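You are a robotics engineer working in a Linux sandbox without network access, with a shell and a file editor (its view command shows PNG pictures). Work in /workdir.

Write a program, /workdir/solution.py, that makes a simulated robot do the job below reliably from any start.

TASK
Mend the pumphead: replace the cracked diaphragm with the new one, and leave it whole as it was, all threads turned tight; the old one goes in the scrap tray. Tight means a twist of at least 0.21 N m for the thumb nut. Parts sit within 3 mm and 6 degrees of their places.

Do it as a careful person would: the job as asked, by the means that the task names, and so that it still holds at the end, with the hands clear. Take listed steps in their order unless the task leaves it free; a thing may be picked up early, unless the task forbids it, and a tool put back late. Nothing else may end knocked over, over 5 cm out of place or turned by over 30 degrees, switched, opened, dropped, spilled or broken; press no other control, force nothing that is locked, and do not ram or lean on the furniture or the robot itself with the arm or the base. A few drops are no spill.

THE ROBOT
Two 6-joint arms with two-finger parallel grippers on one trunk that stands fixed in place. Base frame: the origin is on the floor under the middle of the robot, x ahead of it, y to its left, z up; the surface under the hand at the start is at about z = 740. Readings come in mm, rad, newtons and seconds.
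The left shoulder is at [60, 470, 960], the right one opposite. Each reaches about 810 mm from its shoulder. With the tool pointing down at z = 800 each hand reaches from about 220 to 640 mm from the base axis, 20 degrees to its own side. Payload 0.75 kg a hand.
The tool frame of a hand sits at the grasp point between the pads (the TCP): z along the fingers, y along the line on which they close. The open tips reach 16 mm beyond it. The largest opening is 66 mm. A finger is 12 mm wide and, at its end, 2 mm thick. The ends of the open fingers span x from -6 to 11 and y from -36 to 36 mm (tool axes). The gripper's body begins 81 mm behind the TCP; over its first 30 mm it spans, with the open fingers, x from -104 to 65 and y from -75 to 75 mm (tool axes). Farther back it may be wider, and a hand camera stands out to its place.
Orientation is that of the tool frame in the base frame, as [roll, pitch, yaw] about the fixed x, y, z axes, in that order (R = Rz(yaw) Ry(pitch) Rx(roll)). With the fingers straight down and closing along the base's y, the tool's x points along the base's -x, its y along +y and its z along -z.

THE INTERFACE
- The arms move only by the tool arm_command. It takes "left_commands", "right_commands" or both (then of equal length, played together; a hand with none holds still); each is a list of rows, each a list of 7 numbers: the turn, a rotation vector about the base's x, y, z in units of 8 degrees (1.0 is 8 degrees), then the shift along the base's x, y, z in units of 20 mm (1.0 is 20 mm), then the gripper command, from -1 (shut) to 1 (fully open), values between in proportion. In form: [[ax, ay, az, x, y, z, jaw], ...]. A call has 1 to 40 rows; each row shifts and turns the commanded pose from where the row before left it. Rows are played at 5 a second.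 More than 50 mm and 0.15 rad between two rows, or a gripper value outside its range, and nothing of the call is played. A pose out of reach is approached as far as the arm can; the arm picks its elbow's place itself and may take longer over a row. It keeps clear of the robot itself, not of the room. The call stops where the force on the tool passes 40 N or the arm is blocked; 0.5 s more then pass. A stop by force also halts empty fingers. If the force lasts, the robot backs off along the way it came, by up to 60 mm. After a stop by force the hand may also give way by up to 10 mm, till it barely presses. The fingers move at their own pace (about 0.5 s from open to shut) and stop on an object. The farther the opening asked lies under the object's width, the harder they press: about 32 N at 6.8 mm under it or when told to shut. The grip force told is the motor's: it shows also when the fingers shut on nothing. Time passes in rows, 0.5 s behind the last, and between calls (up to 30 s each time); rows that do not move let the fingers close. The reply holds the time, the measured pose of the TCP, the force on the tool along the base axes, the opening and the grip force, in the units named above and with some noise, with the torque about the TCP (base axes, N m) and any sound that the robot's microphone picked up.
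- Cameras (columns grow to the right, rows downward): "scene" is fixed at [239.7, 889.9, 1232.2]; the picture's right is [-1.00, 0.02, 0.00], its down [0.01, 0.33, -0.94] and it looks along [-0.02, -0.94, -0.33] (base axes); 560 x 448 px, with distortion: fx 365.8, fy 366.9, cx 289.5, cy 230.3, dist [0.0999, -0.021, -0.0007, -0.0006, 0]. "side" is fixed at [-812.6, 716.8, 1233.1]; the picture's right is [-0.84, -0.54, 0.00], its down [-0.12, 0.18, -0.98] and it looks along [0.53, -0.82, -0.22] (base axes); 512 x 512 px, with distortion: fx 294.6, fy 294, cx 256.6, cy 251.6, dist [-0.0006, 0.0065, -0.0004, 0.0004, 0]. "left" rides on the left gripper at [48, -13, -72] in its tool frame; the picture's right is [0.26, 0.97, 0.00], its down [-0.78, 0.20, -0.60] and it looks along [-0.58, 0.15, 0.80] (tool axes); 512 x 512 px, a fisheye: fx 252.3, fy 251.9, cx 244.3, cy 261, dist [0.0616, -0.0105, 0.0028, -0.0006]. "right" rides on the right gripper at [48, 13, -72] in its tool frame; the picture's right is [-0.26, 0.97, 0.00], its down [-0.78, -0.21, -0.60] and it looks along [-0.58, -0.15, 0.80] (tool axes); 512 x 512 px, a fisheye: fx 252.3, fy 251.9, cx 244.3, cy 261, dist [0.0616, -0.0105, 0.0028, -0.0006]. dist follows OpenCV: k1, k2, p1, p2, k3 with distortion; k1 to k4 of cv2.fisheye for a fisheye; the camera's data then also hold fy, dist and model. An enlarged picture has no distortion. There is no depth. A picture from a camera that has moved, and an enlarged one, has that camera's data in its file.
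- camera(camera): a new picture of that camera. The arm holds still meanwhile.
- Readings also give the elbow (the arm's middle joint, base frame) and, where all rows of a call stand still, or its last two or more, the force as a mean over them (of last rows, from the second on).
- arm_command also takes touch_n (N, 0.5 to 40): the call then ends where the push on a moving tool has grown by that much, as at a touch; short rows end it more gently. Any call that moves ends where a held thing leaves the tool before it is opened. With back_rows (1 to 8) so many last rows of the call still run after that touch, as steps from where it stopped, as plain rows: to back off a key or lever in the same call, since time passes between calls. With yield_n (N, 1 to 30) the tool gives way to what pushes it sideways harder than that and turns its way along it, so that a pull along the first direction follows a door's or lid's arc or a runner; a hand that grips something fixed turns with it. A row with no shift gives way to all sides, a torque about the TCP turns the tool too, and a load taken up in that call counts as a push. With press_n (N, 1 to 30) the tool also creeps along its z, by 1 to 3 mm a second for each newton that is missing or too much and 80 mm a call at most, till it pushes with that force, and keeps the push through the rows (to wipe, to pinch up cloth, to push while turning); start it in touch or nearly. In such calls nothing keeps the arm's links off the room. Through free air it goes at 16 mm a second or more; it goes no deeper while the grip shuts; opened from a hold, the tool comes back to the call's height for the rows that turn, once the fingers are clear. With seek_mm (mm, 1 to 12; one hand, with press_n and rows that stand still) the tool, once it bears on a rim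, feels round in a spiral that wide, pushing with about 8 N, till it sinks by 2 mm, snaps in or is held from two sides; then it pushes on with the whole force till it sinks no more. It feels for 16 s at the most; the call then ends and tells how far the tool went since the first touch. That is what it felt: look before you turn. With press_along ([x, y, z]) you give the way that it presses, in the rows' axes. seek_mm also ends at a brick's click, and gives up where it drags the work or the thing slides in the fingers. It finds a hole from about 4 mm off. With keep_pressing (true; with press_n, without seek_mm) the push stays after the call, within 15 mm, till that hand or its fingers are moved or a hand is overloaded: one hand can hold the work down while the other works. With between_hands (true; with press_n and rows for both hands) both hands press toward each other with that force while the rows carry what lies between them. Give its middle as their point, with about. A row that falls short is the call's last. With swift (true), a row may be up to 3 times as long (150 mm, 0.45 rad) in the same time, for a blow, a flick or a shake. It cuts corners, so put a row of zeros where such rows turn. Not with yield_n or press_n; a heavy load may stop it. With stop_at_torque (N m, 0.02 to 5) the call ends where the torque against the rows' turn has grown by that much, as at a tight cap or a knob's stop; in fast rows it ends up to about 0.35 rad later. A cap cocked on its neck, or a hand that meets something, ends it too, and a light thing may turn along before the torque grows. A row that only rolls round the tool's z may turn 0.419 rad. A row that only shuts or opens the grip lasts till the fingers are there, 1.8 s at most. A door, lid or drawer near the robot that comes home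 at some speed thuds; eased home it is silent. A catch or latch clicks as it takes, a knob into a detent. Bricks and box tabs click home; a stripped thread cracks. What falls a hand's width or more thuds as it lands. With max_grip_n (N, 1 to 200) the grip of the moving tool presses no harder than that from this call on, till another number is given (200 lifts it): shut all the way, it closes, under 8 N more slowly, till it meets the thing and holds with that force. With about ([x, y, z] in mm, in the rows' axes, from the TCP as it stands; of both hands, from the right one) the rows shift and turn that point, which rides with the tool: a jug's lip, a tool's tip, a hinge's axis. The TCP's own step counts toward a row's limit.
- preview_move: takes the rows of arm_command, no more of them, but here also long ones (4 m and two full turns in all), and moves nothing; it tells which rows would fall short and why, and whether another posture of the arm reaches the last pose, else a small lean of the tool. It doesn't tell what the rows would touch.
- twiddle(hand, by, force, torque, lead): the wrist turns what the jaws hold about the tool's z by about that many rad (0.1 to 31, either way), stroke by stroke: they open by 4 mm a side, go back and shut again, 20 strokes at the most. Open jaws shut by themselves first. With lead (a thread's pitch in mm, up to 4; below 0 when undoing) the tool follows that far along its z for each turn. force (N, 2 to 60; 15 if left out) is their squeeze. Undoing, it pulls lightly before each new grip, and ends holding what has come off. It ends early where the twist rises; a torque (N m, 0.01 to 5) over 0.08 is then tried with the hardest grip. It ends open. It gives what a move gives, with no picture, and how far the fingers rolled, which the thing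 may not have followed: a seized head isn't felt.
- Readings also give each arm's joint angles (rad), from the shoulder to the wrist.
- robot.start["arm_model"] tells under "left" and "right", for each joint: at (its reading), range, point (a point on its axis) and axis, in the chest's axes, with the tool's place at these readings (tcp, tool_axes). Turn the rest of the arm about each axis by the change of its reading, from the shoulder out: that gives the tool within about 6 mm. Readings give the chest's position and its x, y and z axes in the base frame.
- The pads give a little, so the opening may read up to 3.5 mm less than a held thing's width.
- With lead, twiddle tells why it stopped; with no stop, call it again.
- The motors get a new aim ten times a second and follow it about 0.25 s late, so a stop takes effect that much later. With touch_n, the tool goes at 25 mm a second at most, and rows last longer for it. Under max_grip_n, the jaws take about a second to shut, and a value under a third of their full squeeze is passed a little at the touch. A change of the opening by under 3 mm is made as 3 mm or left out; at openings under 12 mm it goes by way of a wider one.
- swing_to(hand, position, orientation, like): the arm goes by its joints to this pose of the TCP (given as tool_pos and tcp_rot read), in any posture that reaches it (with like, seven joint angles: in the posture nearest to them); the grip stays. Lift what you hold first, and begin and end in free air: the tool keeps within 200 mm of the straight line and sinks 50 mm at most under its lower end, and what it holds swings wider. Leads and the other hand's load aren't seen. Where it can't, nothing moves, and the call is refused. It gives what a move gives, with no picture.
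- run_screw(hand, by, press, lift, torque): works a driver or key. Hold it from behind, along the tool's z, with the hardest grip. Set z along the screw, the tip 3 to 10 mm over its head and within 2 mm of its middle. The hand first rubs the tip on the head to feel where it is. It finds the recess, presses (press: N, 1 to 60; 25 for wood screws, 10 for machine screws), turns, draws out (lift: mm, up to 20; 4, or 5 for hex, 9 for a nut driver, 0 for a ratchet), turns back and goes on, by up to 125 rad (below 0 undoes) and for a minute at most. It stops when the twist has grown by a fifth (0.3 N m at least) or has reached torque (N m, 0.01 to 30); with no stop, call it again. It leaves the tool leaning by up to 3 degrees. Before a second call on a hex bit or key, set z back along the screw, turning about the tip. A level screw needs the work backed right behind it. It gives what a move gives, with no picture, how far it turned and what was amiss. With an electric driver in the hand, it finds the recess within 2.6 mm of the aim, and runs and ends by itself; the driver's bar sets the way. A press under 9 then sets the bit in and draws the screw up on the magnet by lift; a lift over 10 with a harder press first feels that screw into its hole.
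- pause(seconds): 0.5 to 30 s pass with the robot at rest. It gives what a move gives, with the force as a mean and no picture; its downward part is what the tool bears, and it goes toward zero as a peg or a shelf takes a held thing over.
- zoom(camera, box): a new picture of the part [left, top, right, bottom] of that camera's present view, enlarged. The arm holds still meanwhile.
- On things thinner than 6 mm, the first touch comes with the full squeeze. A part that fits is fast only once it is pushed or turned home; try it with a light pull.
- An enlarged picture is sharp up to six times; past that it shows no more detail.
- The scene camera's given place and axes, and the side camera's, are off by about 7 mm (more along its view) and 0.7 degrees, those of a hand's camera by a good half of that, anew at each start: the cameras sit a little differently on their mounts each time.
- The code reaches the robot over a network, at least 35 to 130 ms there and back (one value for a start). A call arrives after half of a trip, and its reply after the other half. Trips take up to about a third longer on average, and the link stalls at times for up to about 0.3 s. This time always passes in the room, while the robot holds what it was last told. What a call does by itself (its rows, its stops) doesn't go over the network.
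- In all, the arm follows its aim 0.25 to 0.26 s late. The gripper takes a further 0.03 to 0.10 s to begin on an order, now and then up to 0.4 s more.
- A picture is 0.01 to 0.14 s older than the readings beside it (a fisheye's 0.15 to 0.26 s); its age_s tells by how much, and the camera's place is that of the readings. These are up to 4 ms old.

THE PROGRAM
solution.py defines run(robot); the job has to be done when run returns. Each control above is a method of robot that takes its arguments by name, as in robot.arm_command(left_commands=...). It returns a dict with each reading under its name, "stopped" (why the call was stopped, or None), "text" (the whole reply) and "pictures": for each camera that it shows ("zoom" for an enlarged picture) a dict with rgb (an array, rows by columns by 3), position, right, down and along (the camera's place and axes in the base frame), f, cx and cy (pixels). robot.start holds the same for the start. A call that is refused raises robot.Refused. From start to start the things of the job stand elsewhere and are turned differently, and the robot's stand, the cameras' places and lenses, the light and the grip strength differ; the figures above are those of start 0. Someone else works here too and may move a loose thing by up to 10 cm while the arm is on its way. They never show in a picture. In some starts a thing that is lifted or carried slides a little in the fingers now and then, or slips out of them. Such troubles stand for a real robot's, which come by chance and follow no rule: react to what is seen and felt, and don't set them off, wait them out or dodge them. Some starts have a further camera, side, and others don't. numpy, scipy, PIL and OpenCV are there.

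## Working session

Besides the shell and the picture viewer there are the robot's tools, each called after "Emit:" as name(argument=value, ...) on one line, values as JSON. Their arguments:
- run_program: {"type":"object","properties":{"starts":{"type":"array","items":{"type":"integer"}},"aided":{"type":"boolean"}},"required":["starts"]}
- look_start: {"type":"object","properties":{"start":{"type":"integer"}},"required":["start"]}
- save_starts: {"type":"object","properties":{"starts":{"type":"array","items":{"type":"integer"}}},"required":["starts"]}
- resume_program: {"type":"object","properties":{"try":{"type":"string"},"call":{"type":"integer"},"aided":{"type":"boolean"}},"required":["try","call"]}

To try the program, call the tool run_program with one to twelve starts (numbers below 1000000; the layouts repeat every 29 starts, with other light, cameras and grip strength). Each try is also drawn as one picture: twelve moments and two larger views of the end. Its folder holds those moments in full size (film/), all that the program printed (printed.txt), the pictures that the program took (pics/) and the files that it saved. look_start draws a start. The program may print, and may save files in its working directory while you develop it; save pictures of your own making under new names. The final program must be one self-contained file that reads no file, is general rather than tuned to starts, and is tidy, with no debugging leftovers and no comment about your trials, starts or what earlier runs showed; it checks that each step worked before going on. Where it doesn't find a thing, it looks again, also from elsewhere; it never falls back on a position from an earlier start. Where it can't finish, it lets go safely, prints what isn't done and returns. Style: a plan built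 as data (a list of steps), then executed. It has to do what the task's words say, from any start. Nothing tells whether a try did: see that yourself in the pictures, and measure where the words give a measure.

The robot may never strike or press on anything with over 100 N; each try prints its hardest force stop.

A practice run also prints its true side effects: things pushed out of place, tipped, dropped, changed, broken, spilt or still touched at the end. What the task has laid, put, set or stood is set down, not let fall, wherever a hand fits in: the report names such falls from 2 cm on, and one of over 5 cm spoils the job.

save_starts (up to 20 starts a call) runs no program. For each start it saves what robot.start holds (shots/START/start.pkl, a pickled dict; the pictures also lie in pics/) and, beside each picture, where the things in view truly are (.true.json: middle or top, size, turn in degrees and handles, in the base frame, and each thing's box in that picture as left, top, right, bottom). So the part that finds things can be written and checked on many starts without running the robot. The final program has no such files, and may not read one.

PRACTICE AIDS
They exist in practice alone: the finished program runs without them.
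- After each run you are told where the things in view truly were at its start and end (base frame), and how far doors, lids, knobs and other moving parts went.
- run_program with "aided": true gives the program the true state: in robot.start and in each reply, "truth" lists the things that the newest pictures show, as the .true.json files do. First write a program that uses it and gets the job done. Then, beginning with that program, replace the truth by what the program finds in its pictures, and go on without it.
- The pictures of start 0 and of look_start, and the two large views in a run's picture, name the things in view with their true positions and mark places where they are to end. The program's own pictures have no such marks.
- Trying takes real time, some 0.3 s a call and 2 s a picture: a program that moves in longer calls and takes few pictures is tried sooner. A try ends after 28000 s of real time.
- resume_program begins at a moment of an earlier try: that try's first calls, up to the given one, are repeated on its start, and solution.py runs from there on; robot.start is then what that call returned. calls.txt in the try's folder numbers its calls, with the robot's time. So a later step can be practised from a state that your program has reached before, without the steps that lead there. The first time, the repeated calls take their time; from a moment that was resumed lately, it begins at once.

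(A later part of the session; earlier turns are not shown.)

```bash
cd /workdir/dev; sed -n 1,340p job.py
```

```text
# ---------------------------------------------------------------- the workplace

STROKE = 2.8  # rad of wrist roll to either side
THREAD_RUN = 7.5  # mm that a nut rises before it is free
TIGHT = 0.33  # N m
SEARCH = [0.4 * np.sqrt(max(k - 2, 0)) * np.array([np.cos(2.4 * k), np.sin(2.4 * k), 0]) for k in range(28)]


@dataclass(eq=False)
class Part:
    """A loose part: its seat on the pump, the height at which it enters that, and how it is gripped."""
    name: str
    shape: Shape
    seat: np.ndarray
    entry: float
    width: float
    grip_height: float
    pads: tuple
    roll: float = 0.0
    seated: bool = True
    astray: bool = False
    place: np.ndarray = None

    def __post_init__(self):
        self.nominal = self.seat[2, 3]

    @property
    def round(self):
        return self.shape.turns == 1

    @property
    def opening(self):
        return min(round(self.width) + 14, 66)

    def grasp(self, pitch=0.0, turn=0.0):
        """The tool's pose in the part's frame; the fingers close along the part's x, unless turned."""
        R = rot(UP * turn) @ np.array([[0, 1, 0], [1, 0, 0], [0, 0, -1]]) @ rot([0, pitch, 0])
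        return frame(UP * (self.grip_height + 4 * abs(pitch)), R) @ frame(-np.array(self.pads))

    def squared(self, held):
        """Its pose in the tool's frame, once the pads have centred it and turned it square to them."""
        x, z = np.array([0, 1 if self.round else np.sign(held[1, 0]), 0]), unit(held[:3, 2] * [1, 0, 1])
        middle = apply(held, UP * self.grip_height) * [1, 0, 1]
        return frame(middle, np.array([x, np.cross(z, x), z]).T) @ frame(-UP * self.grip_height)

    def footprint(self):
        """Points on the bench under the part and the open fingers."""
        cells = GRID[::2, ::2].reshape(-1, 2)
        cells = cells[np.linalg.norm(cells, axis=1) < 80]
        near = np.min([s.distance(np.insert(cells, 2, 11, axis=1)) for s in self.shape.solids], axis=0) < 3
        return cells[near | (np.linalg.norm(cells, axis=1) < self.opening / 2 + 6)]


def cell(points):
    """The grid's indices at these places."""
    return tuple(np.moveaxis(np.clip(np.rint(points[..., :2] / CELL) + len(GRID) // 2, 0, len(GRID) - 1).astype(int), -1, 0))


def standing(pump):
    """The pump's pose, set level on the bench with its head where it was seen."""
    return frame(apply(pump, UP * 100) * [1, 1, 0], rot(UP * np.arctan2(pump[1, 0], pump[0, 0])))


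class Workplace:
    """What is known of the bench and of the things on it, and the looking that keeps it up to date."""

    def __init__(self, robot):
        self.troubles = (Trouble, robot.Refused)
        self.arms = [Arm(robot, "left"), Arm(robot, "right")]
        self.pump, self.tray = np.eye(4), None
        self.views = []
        self.bare = self.heights = None
        self.parts = {part.name: part for part in [
            Part("outlet nut", NUT, frame([0, STUDS[1], 130]), STUD_TOP, 29, 11.5, (0.3, 0, 10.5)),
            Part("inlet nut", NUT, frame([0, STUDS[0], 130]), STUD_TOP, 29, 11.5, (0.3, 0, 10.5)),
            Part("head cover", COVER, frame(UP * 114), STUD_TOP, 56, 8, (3.5, 0, 12)),
            Part("valve plate", PLATE, frame(UP * 94), STUD_TOP, 56, 9, (3.5, 0, 12)),
            Part("cracked diaphragm", OLD_DIAPHRAGM, frame(UP * 81), 91, 20, 19.5, (3.5, 0, 12), np.pi / 2),
            Part("new diaphragm", NEW_DIAPHRAGM, frame(UP * 81), 91, 20, 19.5, (3.5, 0, 12), np.pi / 2, seated=False)]}

    def things(self, but=None):
        """The solids and poses of all that stands on the bench."""
        parts = [(p.shape.solids, p.place) for p in self.parts.values() if p is not but and p.place is not None]
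        return [(PUMP, self.pump)] + parts + ([] if self.tray is None else [(TRAY_WALLS, self.tray)])

    def use(self, arm):
        for other in self.arms:
            if other is not arm:
                other.go_home()
        return arm

    def nearest(self, T):
        return min(self.arms, key=lambda arm: arm.distance(T))

    def find_pump(self):
        for roll, y, arm in itertools.product((0, 1.3, -1.3, 2.6), (60, 220), self.arms):
            T = self.use(arm).upright([400, y * arm.outward, 300], roll)
            arm.move(frame(T[:3, 3], rot(0.45 * unit(np.cross(UP, arm.shoulder - T[:3, 3]))) @ T[:3, :3]))
            for fit in arm.look(check_mount=True).search(WHOLE_PUMP, spread=(20, 20, 20, 4, 4, 8)):
                note("pump", fit.share, fit.count, twist(fit.place) * D)  # dev
                if fit.share > 0.72 and fit.count > 150:
                    return standing(fit.place)
        raise Trouble("the pump is not in sight")

    def get_bearings(self, arm):
        """Look at the pump from several sides, to learn where this hand truly is."""
        toward = unit(self.use(arm).shoulder * [1, 1, 0])
        for back, aside, height, roll in ((150, 0, 250, 0), (40, 0, 215, 1), (130, 90, 205, 0.5), (130, -90, 205, -0.5),
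                                          (40, 0, 215, -1), (20, 0, 230, -2.6), (20, 0, 230, 2.6)):
            arm.move(arm.lookout(toward * back + np.cross(UP, toward) * aside + UP * height, roll))
            view = arm.look(check_mount=True)
            rough = len(arm.pump_views) < 2
            fit = view.fit(WHOLE_PUMP.solids, view.roughly(WHOLE_PUMP.solids, self.pump),
                           (20, 20, 20, 4, 4, 5) if rough else (6, 6, 6, 1, 1, 1), reaches=(14, 10, 8, 6, 4, 2.5, 2))
            note("bearings", arm.side, fit.share, fit.count, twist(fit.place) * D)  # dev
            if fit.share > 0.62 and fit.count > 100:
                arm.pump_views.append((arm.q, fit.pose, fit.trust(0.5, 0.002)))
                arm.calibrate()
                self.views.append(View(view.pic, arm.pose @ arm.mount, view.hand))
        note(arm.errors[18:] * D, np.degrees(arm.errors[6:12]))  # dev
        require(len(arm.pump_views) >= 4 and arm.finger_views, f"the {arm.side} hand could not get its bearings")

    def map_bench(self):
        """Where the bench is bare, and how tall the things behind the pump may be that hide it."""
        gap = PUMP[0].distance(np.insert(GRID, 2, 8, axis=-1))
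        self.bare = sum(view.bare_bench((gap > 15) & (gap < 50)) for view in self.views) >= 2
        tray = TRAY.solids[0].distance(apply(inv(self.tray), np.insert(GRID, 2, 8, axis=-1)))
        behind = GRID @ self.arms[0].base[:2, 0] > 0
        depth = CELL * ndimage.distance_transform_edt(~self.bare & behind & (gap > 30) & (tray > 20))
        self.heights = np.where(depth > 28, np.minimum(2.5 * depth, 270), 0)

    def survey(self):
        """Find the pump, the scrap tray, the new diaphragm and the free bench."""
        self.views = []
        for arm in self.arms:
            arm.stand, arm.pump_views = frame(-UP * BENCH_HEIGHT), []
            arm.errors[:18] = 0
            arm.go_home()
        pump = self.find_pump()
        for arm in self.arms:
            arm.stand = inv(pump) @ arm.stand
        for arm in sorted(self.arms, key=lambda arm: -arm.distance(self.pump)):
            self.get_bearings(arm)
        for part in self.parts.values():
            part.place = part.seat if part.seated else None
        self.tray = self.seek(TRAY, "scrap tray", self.pump, self.views)
        new = self.parts["new diaphragm"]
        new.place = self.seek(new.shape, new.name, self.pump, self.views)
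        self.map_bench()

    def look_over(self, T, roll=0.0, height=TRAVEL_HEIGHT):
        arm = self.use(self.nearest(T))
        arm.travel(arm.lookout(np.r_[T[:2, 3], height], roll))
        if arm.jaw < 1 and not arm.part:
            arm.grip(66)
        return arm.look()

    def check_pump(self):
        """Look whether the pump has been shifted, and follow it if so."""
        seated = [part for part in self.parts.values() if part.seated]
        solids = PUMP + [solid.moved(part.seat[:3, 3]) for part in seated for solid in part.shape.solids]
        for roll in (0, 1.3, -1.3, 2.6):
            view = self.look_over(self.pump, roll, 260)
            guesses = [self.pump] + [view.roughly(solids, spun(self.pump, a)) for a in np.linspace(-0.5, 0.5, 7)]
            fit = best_fit(view.fit(solids, T, (20, 20, 10, 3, 3, 6), reaches=(14, 10, 8, 6, 4, 2.5, 2)) for T in guesses)
            note("check pump", fit.share, fit.count, twist(fit.place) * D)  # dev
            if fit.share > 0.62 and fit.count > 100:
                shift = standing(fit.place) @ inv(self.pump)
                if np.abs(twist(shift) * [1, 1, 1, 60, 60, 60]).max() > 2:
                    self.pump = shift @ self.pump
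                    for part in seated:
                        part.place = shift @ part.place
                return
        raise Trouble("the pump is not in sight")

    def seek(self, shape, name, near, views=(), floors=(0,), but=None):
        """Find a thing in these views, else from more and more places; a look from right above must confirm it."""
        def lookouts():
            yield from views
            for radius, count in ((0, 2), (130, 4), (270, 6)):
                for k in range(count):
                    angle = 2 * np.pi * k / count
                    yield self.look_over(frame(near[:3, 3] + rot(UP * angle) @ [0, radius, 0]), 2.2 * (k % 2))

        others = self.things(but)
        ruled_out = [T[:3, 3] for solids, T in others if solids is shape.solids]
        for view in lookouts():
            for floor in floors:
                for fit in view.search(shape, floor, others):
                    note("seen", name, fit.share, fit.count, fit.place[:3, 3], tilt(fit.place))  # dev
                    if fit.share > 0.68 and all(np.linalg.norm(fit.place[:3, 3] - p) > 15 for p in ruled_out):
                        for again in self.look_over(fit.place).search(shape, floor, others):
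                            note("again", name, again.share, again.count, again.place[:3, 3], tilt(again.place))  # dev
                            if again.share > 0.62 and np.linalg.norm((again.place - fit.place)[:3, 3]) < 20:
                                return again.place
                        ruled_out.append(fit.place[:3, 3])
        raise Trouble(f"the {name} is not in sight")

    def locate(self, part):
        """Find a part that has gone astray: at its seat, if it was last near that, else anywhere."""
        last, seat, place = part.place, self.pump @ part.seat, None
        if np.linalg.norm((last - seat)[:2, 3]) < 60:
            view = self.look_over(seat)
            fit = best_fit(view.fit(part.shape.solids, raised(seat, height), (6, 6, 6, 6, 6, 6), self.things(part))
                           for height in np.linspace(0, part.entry - part.nominal, 5))
            note("at seat?", part.name, fit.share, fit.count, fit.place[:3, 3], tilt(fit.place), TRUE(part))  # dev
            place = fit.place if fit.share > 0.62 and fit.count > 20 else None
        if place is None:
            place = self.seek(part.shape, part.name, last, floors=(0, part.nominal), but=part)
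        part.place = place if place[:3, 0] @ last[:3, 0] > 0 else spun(place, np.pi)
        part.seated, part.astray = np.linalg.norm((place - seat)[:2, 3]) < 3.5 and tilt(place) < 8, False

    def sight(self, arm, part):
        """Take a close look at a part where it is thought to be."""
        view = arm.look()
        lean = 0.7 if part.seated else 6 if tilt(part.place) > 8 else 2
        solids = OLD_IN_RECESS if part.shape is OLD_DIAPHRAGM and part.seated else part.shape.solids
        fit = view.fit(solids, part.place, (5, 5, 4, lean, lean, 3), self.things(part), reaches=(14, 10, 6, 4, 2.5, 2))
        note("sight", part.name, fit.share, fit.count, fit.place[:3, 3], tilt(fit.place), TRUE(part))  # dev
        part.astray = fit.share < 0.5 or fit.count < 20
        require(not part.astray, f"the {part.name} is not where it was")
        part.place = fit.place

    def sight_held(self, arm, margin=0.08):
        """See whether the part has slid in the fingers: a new pose must fit better by the margin. Gives its pose."""
        part, view = arm.part, arm.look()
        require(arm.opening > part.width - 6, f"the {part.name} slipped out of the fingers")
        middle = frame(UP * part.grip_height)
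        fit_from = functools.partial(view.fit, [solid.moved(-middle[:3, 3]) for solid in part.shape.solids],
                                     spread=(0.3, 2, 2, 4, 0.5, 0.3), others=self.things(), either_way=True)
        kept = fit_from(arm.pose @ arm.held @ middle, spread=[0.1] * 6, reaches=(2.5, 2))
        guess = arm.pose @ part.squared(arm.held) @ middle
        fit = fit_from(guess)
        if fit.share < 0.7:
            fit = best_fit(fit_from(guess @ motion(np.array([0, y, z, pitch, 0, 0])))
                           for y, z, pitch in itertools.product((0, -5, 5), (0, -4), (0, -0.2, 0.2)))
        before = arm.held  # dev
        if fit.share > max(0.5, kept.share + margin):
            arm.held = inv(arm.pose) @ fit.place @ inv(middle)
        note("held", part.name, kept.share, fit.share, fit.count, "" if before is arm.held else twist(inv(before @ middle) @ arm.held @ middle) * D, "at", (arm.pose @ arm.held)[:3, 3], tilt(arm.pose @ arm.held), TRUE(part))  # dev
        return arm.pose @ arm.held

    def cost(self, arm, T, part, rise=20):
        """How awkward it is for the hand to be at this pose and to rise from it; infinite if it can't."""
        if not (arm.reaches(T, part.opening) and arm.stretch(raised(T, rise)) < STRETCH - 2):
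            return np.inf
        local = hand_points(part.opening)
        points, margin = apply(T, local), np.minimum(0.5 + 0.12 * (16 - local[:, 2]), 10)
        room = points[:, 2]
        for solids, place in self.things(part):
            if np.linalg.norm((place - T)[:2, 3]) < (320 if solids is PUMP else 160):
                inside = apply(inv(place), points)
                room = np.min([room] + [solid.distance(inside) for solid in solids], axis=0)
        if (room < margin).any():
            return np.inf
        return (3 * max((self.heights[cell(points)] - points[:, 2]).max(), 0) + 8 * max(2 - (room / margin).min(), 0)
                + 0.3 * max(arm.stretch(raised(T, rise)) - 570, 0) + 2 * abs(abs(arm.joints_for(T)[5]) - part.roll))

    def easiest(self, arm, part, place, grasp, rise=20):
        """The least cost of holding the part at a place, and its pose then: a round part may be spun."""
        options = [spun(place, a) for a in np.arange(24) * np.pi / 12] if part.round else [place]
        return min(((self.cost(arm, T @ grasp, part, rise), T) for T in options), key=lambda option: option[0])

    def spots(self, part, arms):
        """Free places on the bench for the part within reach of these arms, the best first."""
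        bare = self.bare.copy()
        for other in self.parts.values():
            if other is not part and other.place is not None and not other.seated:
                taken = np.ones_like(bare)
                taken[cell(apply(other.place, np.insert(other.footprint(), 2, 11, axis=1)))] = False
                bare &= CELL * ndimage.distance_transform_edt(taken) > (22 if other.shape is NEW_DIAPHRAGM else 8)
        room = CELL * ndimage.distance_transform_edt(np.pad(bare, 1))[1:-1, 1:-1]
        places = GRID[::4, ::4][room[::4, ::4] > 25]
        reach = np.array([np.linalg.norm(places - arm.shoulder[:2], axis=1) for arm in arms])
        effort = 0.1 * np.linalg.norm(places, axis=1) + 0.4 * (np.maximum(reach - 550, 0) + np.maximum(300 - reach, 0)).sum(0)
        options = []
        for angle in [0] if part.round else np.arange(-5, 7) * np.pi / 6:
            R = rot(UP * angle)
            clear = room[cell(places[:, None] + part.footprint() @ R[:2, :2].T)].min(1)
            options += [(e - 1.5 * min(c, 22) + 3 * abs(angle), frame([*p, 0], R))
                        for p, e, c, r in zip(places, effort, clear, reach.max(0)) if c > 5 and r < 592]
        return [T for _, T in sorted(options, key=lambda option: option[0])]


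# ---------------------------------------------------------------- the work

class Job(Workplace):
    def choose(self, part, arms, place=None, rise=20):
        """The best arm and pose to grip the part with, such that it can be laid at the place; None if there's none."""
        pitches = np.radians([0, 9, -9, 18, -18, 28, -28] if part.round else [0, 7, -7, 14, -14])
        best, least = None, np.inf
        for arm, pitch, turn in itertools.product(arms, pitches, [0] if part.round else [0, np.pi]):
            grasp, cost = part.grasp(pitch, turn), 30 * abs(pitch)
            if cost < least:
                taking, T = self.easiest(arm, part, part.place, grasp, self.way_out(part) if part.seated else 20)
                cost += taking
            if cost < least and place is not None:
                cost += self.easiest(arm, part, place, grasp, rise)[0]
            if cost < least:
                best, least = (arm, inv(part.place) @ T @ grasp), cost
        note("choose", part.name, least, best and (best[0].side, tilt(-best[1]), best[0].joints_for(part.place @ best[1])[5]))  # dev
        return best

    @staticmethod
    def way_out(part):
        return part.entry - part.nominal + 11

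    def close_on(self, arm, part, force=200):
        arm.grip(0, force)
        require(abs(arm.opening - part.width) < 4, f"the fingers missed the {part.name}")

    def note_seat(self, arm, part):
        """Remember where this very hand finds the gripped part seated."""
        self.sight(arm, part)
        seen = inv(self.pump) @ part.place
        if part.shape is NUT:
            part.seat = frame([*seen[:2, 3], part.nominal])
        elif abs(seen[2, 3] - part.nominal) < 2:
            part.seat = frame(seen[:3, 3]) if part.round else seen

    def take(self, arm, part):
        """The part is in the fingers now."""
        arm.part, arm.held = part, part.squared(inv(arm.pose) @ part.place)
        part.place, part.seated = None, False

    def let_go(self, arm):
        part = arm.part
        part.place, arm.part = arm.pose @ arm.held, None
        arm.grip(part.opening)

    def pick(self, arm, part, grasp):
        """Grip the part, looking at it again on the way down, and lift it clear."""
        def approach(height):
            return arm.leaned(part.place @ raised(grasp, height), STRETCH)

        self.use(arm).travel(arm.leaned(raised(approach(20), 30)))
        arm.grip(part.opening if part.seated else min(part.opening + 10, 66))
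        for height in (22, 14):
```

```bash
cd /workdir/dev; sed -n 341,700p job.py; cat devrun.py log.py
```

```text
            self.sight(arm, part)
            arm.move(approach(height), step=6)
        arm.grip(part.opening)
        arm.settle(approach(14), across=1, height=2)
        arm.move(approach(1), step=SLOW)
        arm.settle(approach(0), across=0.8, height=1.2, angle=1)
        self.close_on(arm, part)
        rise = self.way_out(part) if part.seated else 20
        if part.seated:
            self.note_seat(arm, part)
        self.take(arm, part)
        arm.press(raised(arm.pose, rise), step=2.5)
        self.sight_held(arm, -1)

    def fetch(self, part, arms, place, rise=20):
        """Get the part into one of these hands so that it can be laid at the place, by way of the bench if need be."""
        for _ in range(3):
            choice = self.choose(part, arms, place, rise)
            if choice:
                self.pick(choice[0], part, choice[1])
                return choice[0]
            choice = self.choose(part, self.arms)
            require(choice, f"no hand can get at the {part.name}")
            self.pick(choice[0], part, choice[1])
            self.put_aside(choice[0], [min(arms, key=lambda arm: arm.distance(place))])
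        raise Trouble(f"the {part.name} could not be handed over")

    def set_down(self, arm, place):
        """Lower the part till it rests at the place, and let go; tells whether the place was free."""
        part = arm.part
        arm.travel(arm.leaned(raised(place, 50) @ inv(arm.held)))
        self.sight_held(arm)
        arm.move(arm.leaned(raised(place, 32) @ inv(arm.held), STRETCH), step=5)
        for height in (17, 6):
            arm.press(raised(place, height) @ inv(arm.held))
            if self.sight_held(arm)[2, 3] > place[2, 3] + height + 6:
                arm.press(raised(arm.pose, 30), step=5)
                return False
        arm.settle(raised(place, 5) @ inv(arm.held), across=2, height=2, angle=1.5, tries=3)
        for depth in (1.5, 4, 6.5):
            short = arm.press(raised(place, -depth) @ inv(arm.held))
            note("down", depth, (arm.pose @ arm.held)[:3, 3], arm.force)  # dev
            if short > 2:
                break
        self.let_go(arm)
        arm.press(raised(arm.pose, 40), step=5)
        self.sight(arm, part)
        return True

    def put_aside(self, arm, takers=()):
        """Set the held part down on free bench, where the takers reach it too."""
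        part, tried = arm.part, []
        for limit in (25, 150):
            for spot in self.spots(part, [arm, *takers]):
                if all(np.abs(spot - T).max() > 15 or np.abs(spot - T)[:3, :3].max() > 0.1 for T in tried):
                    tried.append(spot)
                    cost, place = self.easiest(arm, part, spot, inv(arm.held))
                    if cost < limit:
                        note("spot", part.name, cost, len(tried), twist(place) * D)  # dev
                        if self.set_down(arm, place):
                            return
                        self.bare &= np.linalg.norm(GRID - place[:2, 3], axis=2) > 30
                        raise Trouble("something lies in the way")
            tried = []
        raise Trouble(f"there is no room for the {part.name}")

    def take_off(self, part):
        """Lift a part off the pump and lay it on the bench."""
        if part.place[2, 3] > 50:
            self.put_aside(self.fetch(part, [self.nearest(part.place)], None))

    def scrap(self, part):
        """Lay the part in the scrap tray."""
        if not self.in_tray(part):
            tray, self.tray = self.tray, None
            self.tray = self.seek(TRAY, "scrap tray", tray)
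            place = raised(frame(self.tray[:3, 3] * [1, 1, 0]), TRAY_FLOOR)
            arm = self.fetch(part, self.arms, place, 30)
            self.parts["new diaphragm"].seat = part.seat
            arm.travel(arm.lookout(np.r_[place[:2, 3], TRAVEL_HEIGHT]))
            for fit in arm.look().search(TRAY)[:1]:
                self.tray, place = fit.place, frame([*fit.place[:2, 3], TRAY_FLOOR])
            cost, place = self.easiest(arm, part, place, inv(arm.held))
            require(cost < np.inf and self.set_down(arm, place), "the scrap tray is out of reach")
            require(self.in_tray(part), f"the {part.name} is not in the tray")

    def in_tray(self, part):
        return (np.abs(apply(inv(self.tray) @ part.place, UP * 12) - UP * 15) < (35, 27, 12)).all()

    def feel_in(self, arm, seat):
        """Lower the part lightly at its seat, then at places all round, until it sinks in; gives the seat as felt."""
        part = arm.part
        for offset in SEARCH:
            mouth = frame(offset + UP * (part.entry - part.nominal)) @ seat
            arm.move(arm.leaned(raised(mouth, 11) @ inv(arm.held), STRETCH), step=3)
            self.sight_held(arm)
            T = mouth @ inv(arm.held)
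            require(self.cost(arm, seat @ inv(arm.held), part, part.entry - part.nominal + 4) < np.inf,
                    f"the {part.name} sits badly in the fingers")
            arm.move(raised(T, 5.5), step=SLOW, relax=False)
            note("peck", part.name, offset[:2], "before", (arm.pose @ arm.held - mouth)[:3, 3], np.degrees(rotvec(arm.pose @ inv(T))))  # dev
            if all(arm.press(raised(T, -depth)) < 2.2 for depth in (3.5, 6)):
                seen = self.sight_held(arm)
                if seen[2, 3] < mouth[2, 3] - 3 and tilt(inv(seat) @ seen) < 4:
                    return frame((seen - seat)[:3, 3] * [1, 1, 0]) @ seat
            note("  after", (arm.pose @ arm.held - mouth)[:3, 3], arm.force)  # dev
        raise Trouble(f"the {part.name} does not go in")

    def put_in(self, part):
        """Bring a part to its seat on the pump and press it home."""
        if not part.seated:
            rise = self.way_out(part)
            arm = self.fetch(part, [self.nearest(self.pump)], self.pump @ part.seat, rise)
            cost, seat = self.easiest(arm, part, self.pump @ part.seat, inv(arm.held), rise)
            require(cost < np.inf, f"the {part.name} sits badly in the fingers")
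            arm.travel(arm.leaned(raised(seat, STUD_TOP + 22 - seat[2, 3]) @ inv(arm.held)))
            self.sight_held(arm)
            arm.move(arm.leaned(raised(seat, rise + 5) @ inv(arm.held), STRETCH), step=4)
            felt = self.feel_in(arm, seat)
            for shift in SEARCH[2::3]:
                arm.press(frame(shift - 4 * UP) @ felt @ inv(arm.held))
                note("home", (arm.pose @ arm.held - seat)[:3, 3], arm.force)  # dev
                if self.sight_held(arm)[2, 3] < seat[2, 3] + 1.5:
                    break
            else:
                raise Trouble(f"the {part.name} jams")
            self.let_go(arm)
            part.seated = True
            arm.press(raised(arm.pose, 25), step=4)
            self.check_seated(arm, part)

    def check_seated(self, arm, part):
        self.sight(arm, part)
        off = inv(self.pump @ part.seat) @ part.place
        require(np.linalg.norm(off[:3, 3]) < 2.8 and tilt(off) < 4, f"the {part.name} is not in its place")

    def over_nut(self, arm, nut, position, roll):
        """The pose at which the wrist rolls a nut that stands at this position."""
        T = arm.upright(position + UP * nut.grip_height, roll) @ frame(-np.array(nut.pads))
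        T = arm.leaned(T, STRETCH - 2)
        return spun(T, arm.joints_for(T)[5] - roll)

    def reach_nut(self, arm, nut, roll):
        """Bring the open fingers down round a nut on its stud."""
        self.use(arm).travel(self.over_nut(arm, nut, nut.place[:3, 3] + UP * 40, roll))
        arm.grip(nut.opening)
        for height in (20, 14):
            self.sight(arm, nut)
            arm.move(self.over_nut(arm, nut, nut.place[:3, 3] + UP * height, roll), step=5)
        arm.settle(self.over_nut(arm, nut, nut.place[:3, 3] + UP * 14, roll), across=1.2, height=2, angle=1.5)
        arm.move(self.over_nut(arm, nut, nut.place[:3, 3] + UP, roll), step=SLOW)

    def grip_nut(self, arm, nut, roll, force):
        """Open, roll back and take a new hold of a nut on its stud; gives its height."""
        arm.grip(nut.opening)
        arm.roll_to(roll)
        self.sight(arm, nut)
        arm.settle(self.over_nut(arm, nut, nut.place[:3, 3], roll), across=0.9, height=1.2, angle=1.2)
        self.close_on(arm, nut, force)
        return nut.place[2, 3]

    def comes_up(self, arm, nut):
        """Pull lightly at the gripped nut, which has just been seen; if it holds, go back."""
        start, before = arm.pose, nut.place
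        for height in (5, 8):
            if arm.press(raised(start, height)) + height > 4:
                break
        nut.place = raised(before, (arm.pose - start)[2, 3] / 2)
        self.sight(arm, nut)
        note("pull", arm.pose[2, 3] - start[2, 3], nut.place[2, 3] - before[2, 3], arm.force)  # dev
        if nut.place[2, 3] > before[2, 3] + 2.5:
            return True
        arm.press(start)
        return False

    def unscrew(self, nut):
        """Turn a nut off its stud and lay it on the bench."""
        if nut.seated:
            arm = self.nearest(nut.place)
            self.reach_nut(arm, nut, -STROKE)
            for stroke in range(14):
                height = self.grip_nut(arm, nut, -STROKE, 200 if stroke == 0 else 14)
                arm.roll_to(STROKE)
                if height > nut.nominal + THREAD_RUN - 3:
                    self.note_seat(arm, nut)
                    if self.comes_up(arm, nut):
                        break
            else:
                raise Trouble(f"the {nut.name} does not come off")
            self.take(arm, nut)
            arm.grip(0)
            arm.press(raised(arm.pose, 30), step=2.5)
            self.sight_held(arm, -1)
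            self.put_aside(arm)
        self.take_off(nut)

    def start_thread(self, arm, nut):
        """Stand the nut on its stud and turn it until a light pull no longer lifts it."""
        tip = (self.pump @ nut.seat)[:3, 3] + UP * THREAD_RUN

        def holding_at(position):
            T = self.over_nut(arm, nut, position, STROKE)
            return frame(position - (T @ arm.held)[:3, 3]) @ T

        self.fetch(nut, [arm], None)
        arm.travel(holding_at(tip + UP * 25))
        for offset in SEARCH:
            arm.move(holding_at(tip + offset + UP * 12), step=3)
            self.sight_held(arm)
            arm.move(holding_at(tip + offset + UP * 6.5), step=SLOW, relax=False)
            before = (arm.pose @ arm.held)[:3, 3] - tip  # dev
            arm.press(holding_at(tip + offset - UP * 3))
            note("stand", offset, before, self.sight_held(arm)[:3, 3] - tip, arm.force)  # dev
            arm.grip(0, 14)
            arm.roll_to(-STROKE, 0.2)
            note("turned", arm.torque, arm.force)  # dev
            nut.place = self.sight_held(arm)
            if not self.comes_up(arm, nut):
                arm.part, nut.seated = None, True
                return
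            self.take(arm, nut)
            arm.press(raised(arm.pose, 5))
            arm.roll_to(STROKE)
        raise Trouble(f"the {nut.name} does not take its thread")

    def screw_on(self, nut):
        """Put a nut on its stud, run it down with a light grip and turn it tight."""
        arm = self.nearest(self.pump @ nut.seat)
        if nut.seated:
            self.reach_nut(arm, nut, STROKE)
        else:
            self.start_thread(arm, nut)
        for _ in range(12):
            self.grip_nut(arm, nut, STROKE, 6)
            arm.roll_to(-STROKE)
            note("ran", arm.torque, (arm.q - arm.unchain(arm.aim))[5] * 1e3, arm.opening, arm.pose[:3, 3], arm.force)  # dev
            if arm.torque > 0.09:
                break
        self.grip_nut(arm, nut, 1.0, 200)
        for _ in range(60):
            arm.roll(-0.015)
            note("tight", arm.torque, (arm.q - arm.unchain(arm.aim))[5] * 1e3, arm.q[5] * 1e3, arm.force)  # dev
            if arm.torque > TIGHT:
                break
        else:
            raise Trouble(f"the {nut.name} does not get tight")
        arm.grip(nut.opening)
        arm.press(raised(arm.pose, 22), step=4)
        self.check_seated(arm, nut)

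    def stand_clear(self):
        for arm in self.arms:
            arm.go_home()

    def free_hands(self):
        """Lift the hands out of the work, lay down what they still hold and take them away."""
        for arm in sorted(self.arms, key=lambda arm: arm.at_home):
            if arm.part and arm.opening < arm.part.width - 6:
                arm.part.astray = True
                self.let_go(arm)
            elif not arm.part and arm.jaw < -0.9:
                arm.grip(min(arm.opening + 12, 66))
            arm.press(raised(arm.pose, np.clip(TRAVEL_HEIGHT - arm.pose[2, 3], 0, 60)), step=2.5)
            arm.go_home()
            if arm.part:
                self.put_aside(arm)
                arm.go_home()

    def recover(self):
        """After a failed attempt: free the hands, and find what has been shifted or has gone astray."""
        self.free_hands()
        if self.bare is not None:
            self.check_pump()
            for part in self.parts.values():
                if part.astray:
                    self.locate(part)


PLAN = [
    ("look over", Job.survey, "bench"),
    ("unscrew", Job.unscrew, "outlet nut"),
    ("unscrew", Job.unscrew, "inlet nut"),
    ("lift off", Job.take_off, "head cover"),
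    ("lift off", Job.take_off, "valve plate"),
    ("scrap", Job.scrap, "cracked diaphragm"),
    ("put in", Job.put_in, "new diaphragm"),
    ("put back", Job.put_in, "valve plate"),
    ("put back", Job.put_in, "head cover"),
    ("screw on", Job.screw_on, "inlet nut"),
    ("screw on", Job.screw_on, "outlet nut"),
    ("take away", Job.stand_clear, "hands"),
]
ATTEMPTS = 6


def carry_out(job, step):
    """Do one step of the plan, setting things straight and trying again after any trouble; tells whether it is done."""
    verb, action, name = step
    for attempt in range(ATTEMPTS):
        try:
            if attempt:
                job.recover()
            action(job, *([job.parts[name]] if name in job.parts else []))
            return True
        except job.troubles as trouble:
            note(traceback.format_exc(-4))  # dev
            print(f"Trouble while trying to {verb} the {name}: {trouble}.")
    return False


SHAPES={k:v for k,v in globals().items() if isinstance(v,Shape)}
def dump(job):
    d={k:v for k,v in vars(job).items() if k not in('arms','parts','views','troubles')}
    d['arms']=[{k:(v.name if isinstance(v,Part) else v) for k,v in vars(a).items() if k!='robot'} for a in job.arms]
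    d['parts']={n:{k:v for k,v in vars(p).items() if k!='shape'} for n,p in job.parts.items()}; d['origin']=ORIGIN[0]; d['start']={k:v for k,v in START[0].items()}
    return d
def restore(job,d):
    d=copy.deepcopy(d); ORIGIN[0]=d.pop('origin'); d.pop('start')
    for n,p in d.pop('parts').items(): vars(job.parts[n]).update(p)
    for a,s in zip(job.arms,d.pop('arms')): 
        if s['axes'][5]@s['tool'][:3,2]>0:
            s['axes'][5]*=-1; s['zero'][5]*=-1; s['q'][5]*=-1; s['errors'][11]*=-1
            for v in s['pump_views']:
                if v[0] is not s['q']: v[0][5]*=-1
        vars(a).update(s); a.part=a.part and job.parts[a.part]
    vars(job).update(d)
START=[None]
ATTEMPTS=int('${TRIES}')
def run(robot):
    robot=Log(robot); first=0; t0=time.time()
    if RESUME:
        first,state=RESUME[1],pickle.load(open(f'/workdir/runs/{RESUME[0]}/state{RESUME[1]}.pkl','rb')); robot.start=state['start']
    elif truth('head cover'): ORIGIN[0]=np.r_[truth('head cover')[0][0][:2],740]
    START[0]=dict(robot.start); START[0]['pictures']={k:v for k,v in robot.start['pictures'].items() if k in('left','right')}
    job=Job(robot)
    if RESUME: restore(job,state)
    for k,step in list(enumerate(PLAN))[first:LAST]:
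        pickle.dump(dump(job),open(f'state{k}.pkl','wb')); note('=== STEP',k,step[0],step[2],round(time.time()-t0),round(time.process_time()))
        try:
            if 'carry_out' in globals():
                if not carry_out(job,step): print('GAVE UP',step[0],step[2]); return
            else: step[1](job,*([job.parts[step[2]]] if step[2] else []))
        except Exception as e:
            note(traceback.format_exc()); print('FAILED',step[0],step[2],repr(e)); return
    note('=== END',round(time.time()-t0),round(time.process_time())); print('DONE')
import numpy as np, pickle, cv2, time
class Log:
    def __init__(s,robot):
        s.r=robot; s.start=robot.start; s.Refused=robot.Refused; s.f=open('log.pkl','wb'); s.t=open('notes.txt','w'); s.n=0; s.truth=[]; s.put('start',{},robot.start)
        global LOG; LOG=s
    def put(s,name,kw,r):
        q=dict(r); q['pictures']={c:{**{k:v for k,v in p.items() if k!='rgb'},'png':cv2.imencode('.png',p['rgb'])[1]} for c,p in r.get('pictures',{}).items()}
        pickle.dump((s.n,name,kw,q),s.f); s.f.flush()
        if r.get('truth'): s.truth=r['truth']
        extra=[l for l in r['text'].split('\n') if not l.startswith(('left_','right_','chest','time','stops so far','stopped')) and 'joints allow' not in l]
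        if name not in('camera','zoom') and (extra or r['stopped']): note('  >>',name,{k:v for k,v in kw.items() if 'commands' not in k},r['stopped'],extra)
    def __getattr__(s,name):
        def f(**kw):
            r=getattr(s.r,name)(**kw); s.n+=1; s.put(name,kw,r); return r
        return f
LOG=None
np.set_printoptions(precision=2,suppress=True,linewidth=200)
def note(*a):
    if LOG: print(LOG.n,*[round(float(x),2) if isinstance(x,(float,np.floating)) else x for x in a],file=LOG.t,flush=True)
def keep(name,obj):
    if LOG: pickle.dump((LOG.n,name,None,obj),LOG.f)
def truth(name):
    return [(t['centre'],t['yaw'],t['tilt']) for t in LOG.truth if name in t['name'] and 'centre' in t]
import sys,copy,traceback
D=np.r_[1,1,1,57.3,57.3,57.3]
def WHO(): return sys._getframe(2).f_code.co_name+'<'+sys._getframe(3).f_code.co_name
ORIGIN=[None]
def TRUE(part):
    if ORIGIN[0] is None: return ''
    n='nut' if 'nut' in part.name else part.name
    return 'true '+' '.join(f'{np.rint(np.array(c)-ORIGIN[0]).astype(int)} y{y:.0f} t{t}' for c,y,t in truth(n))
```

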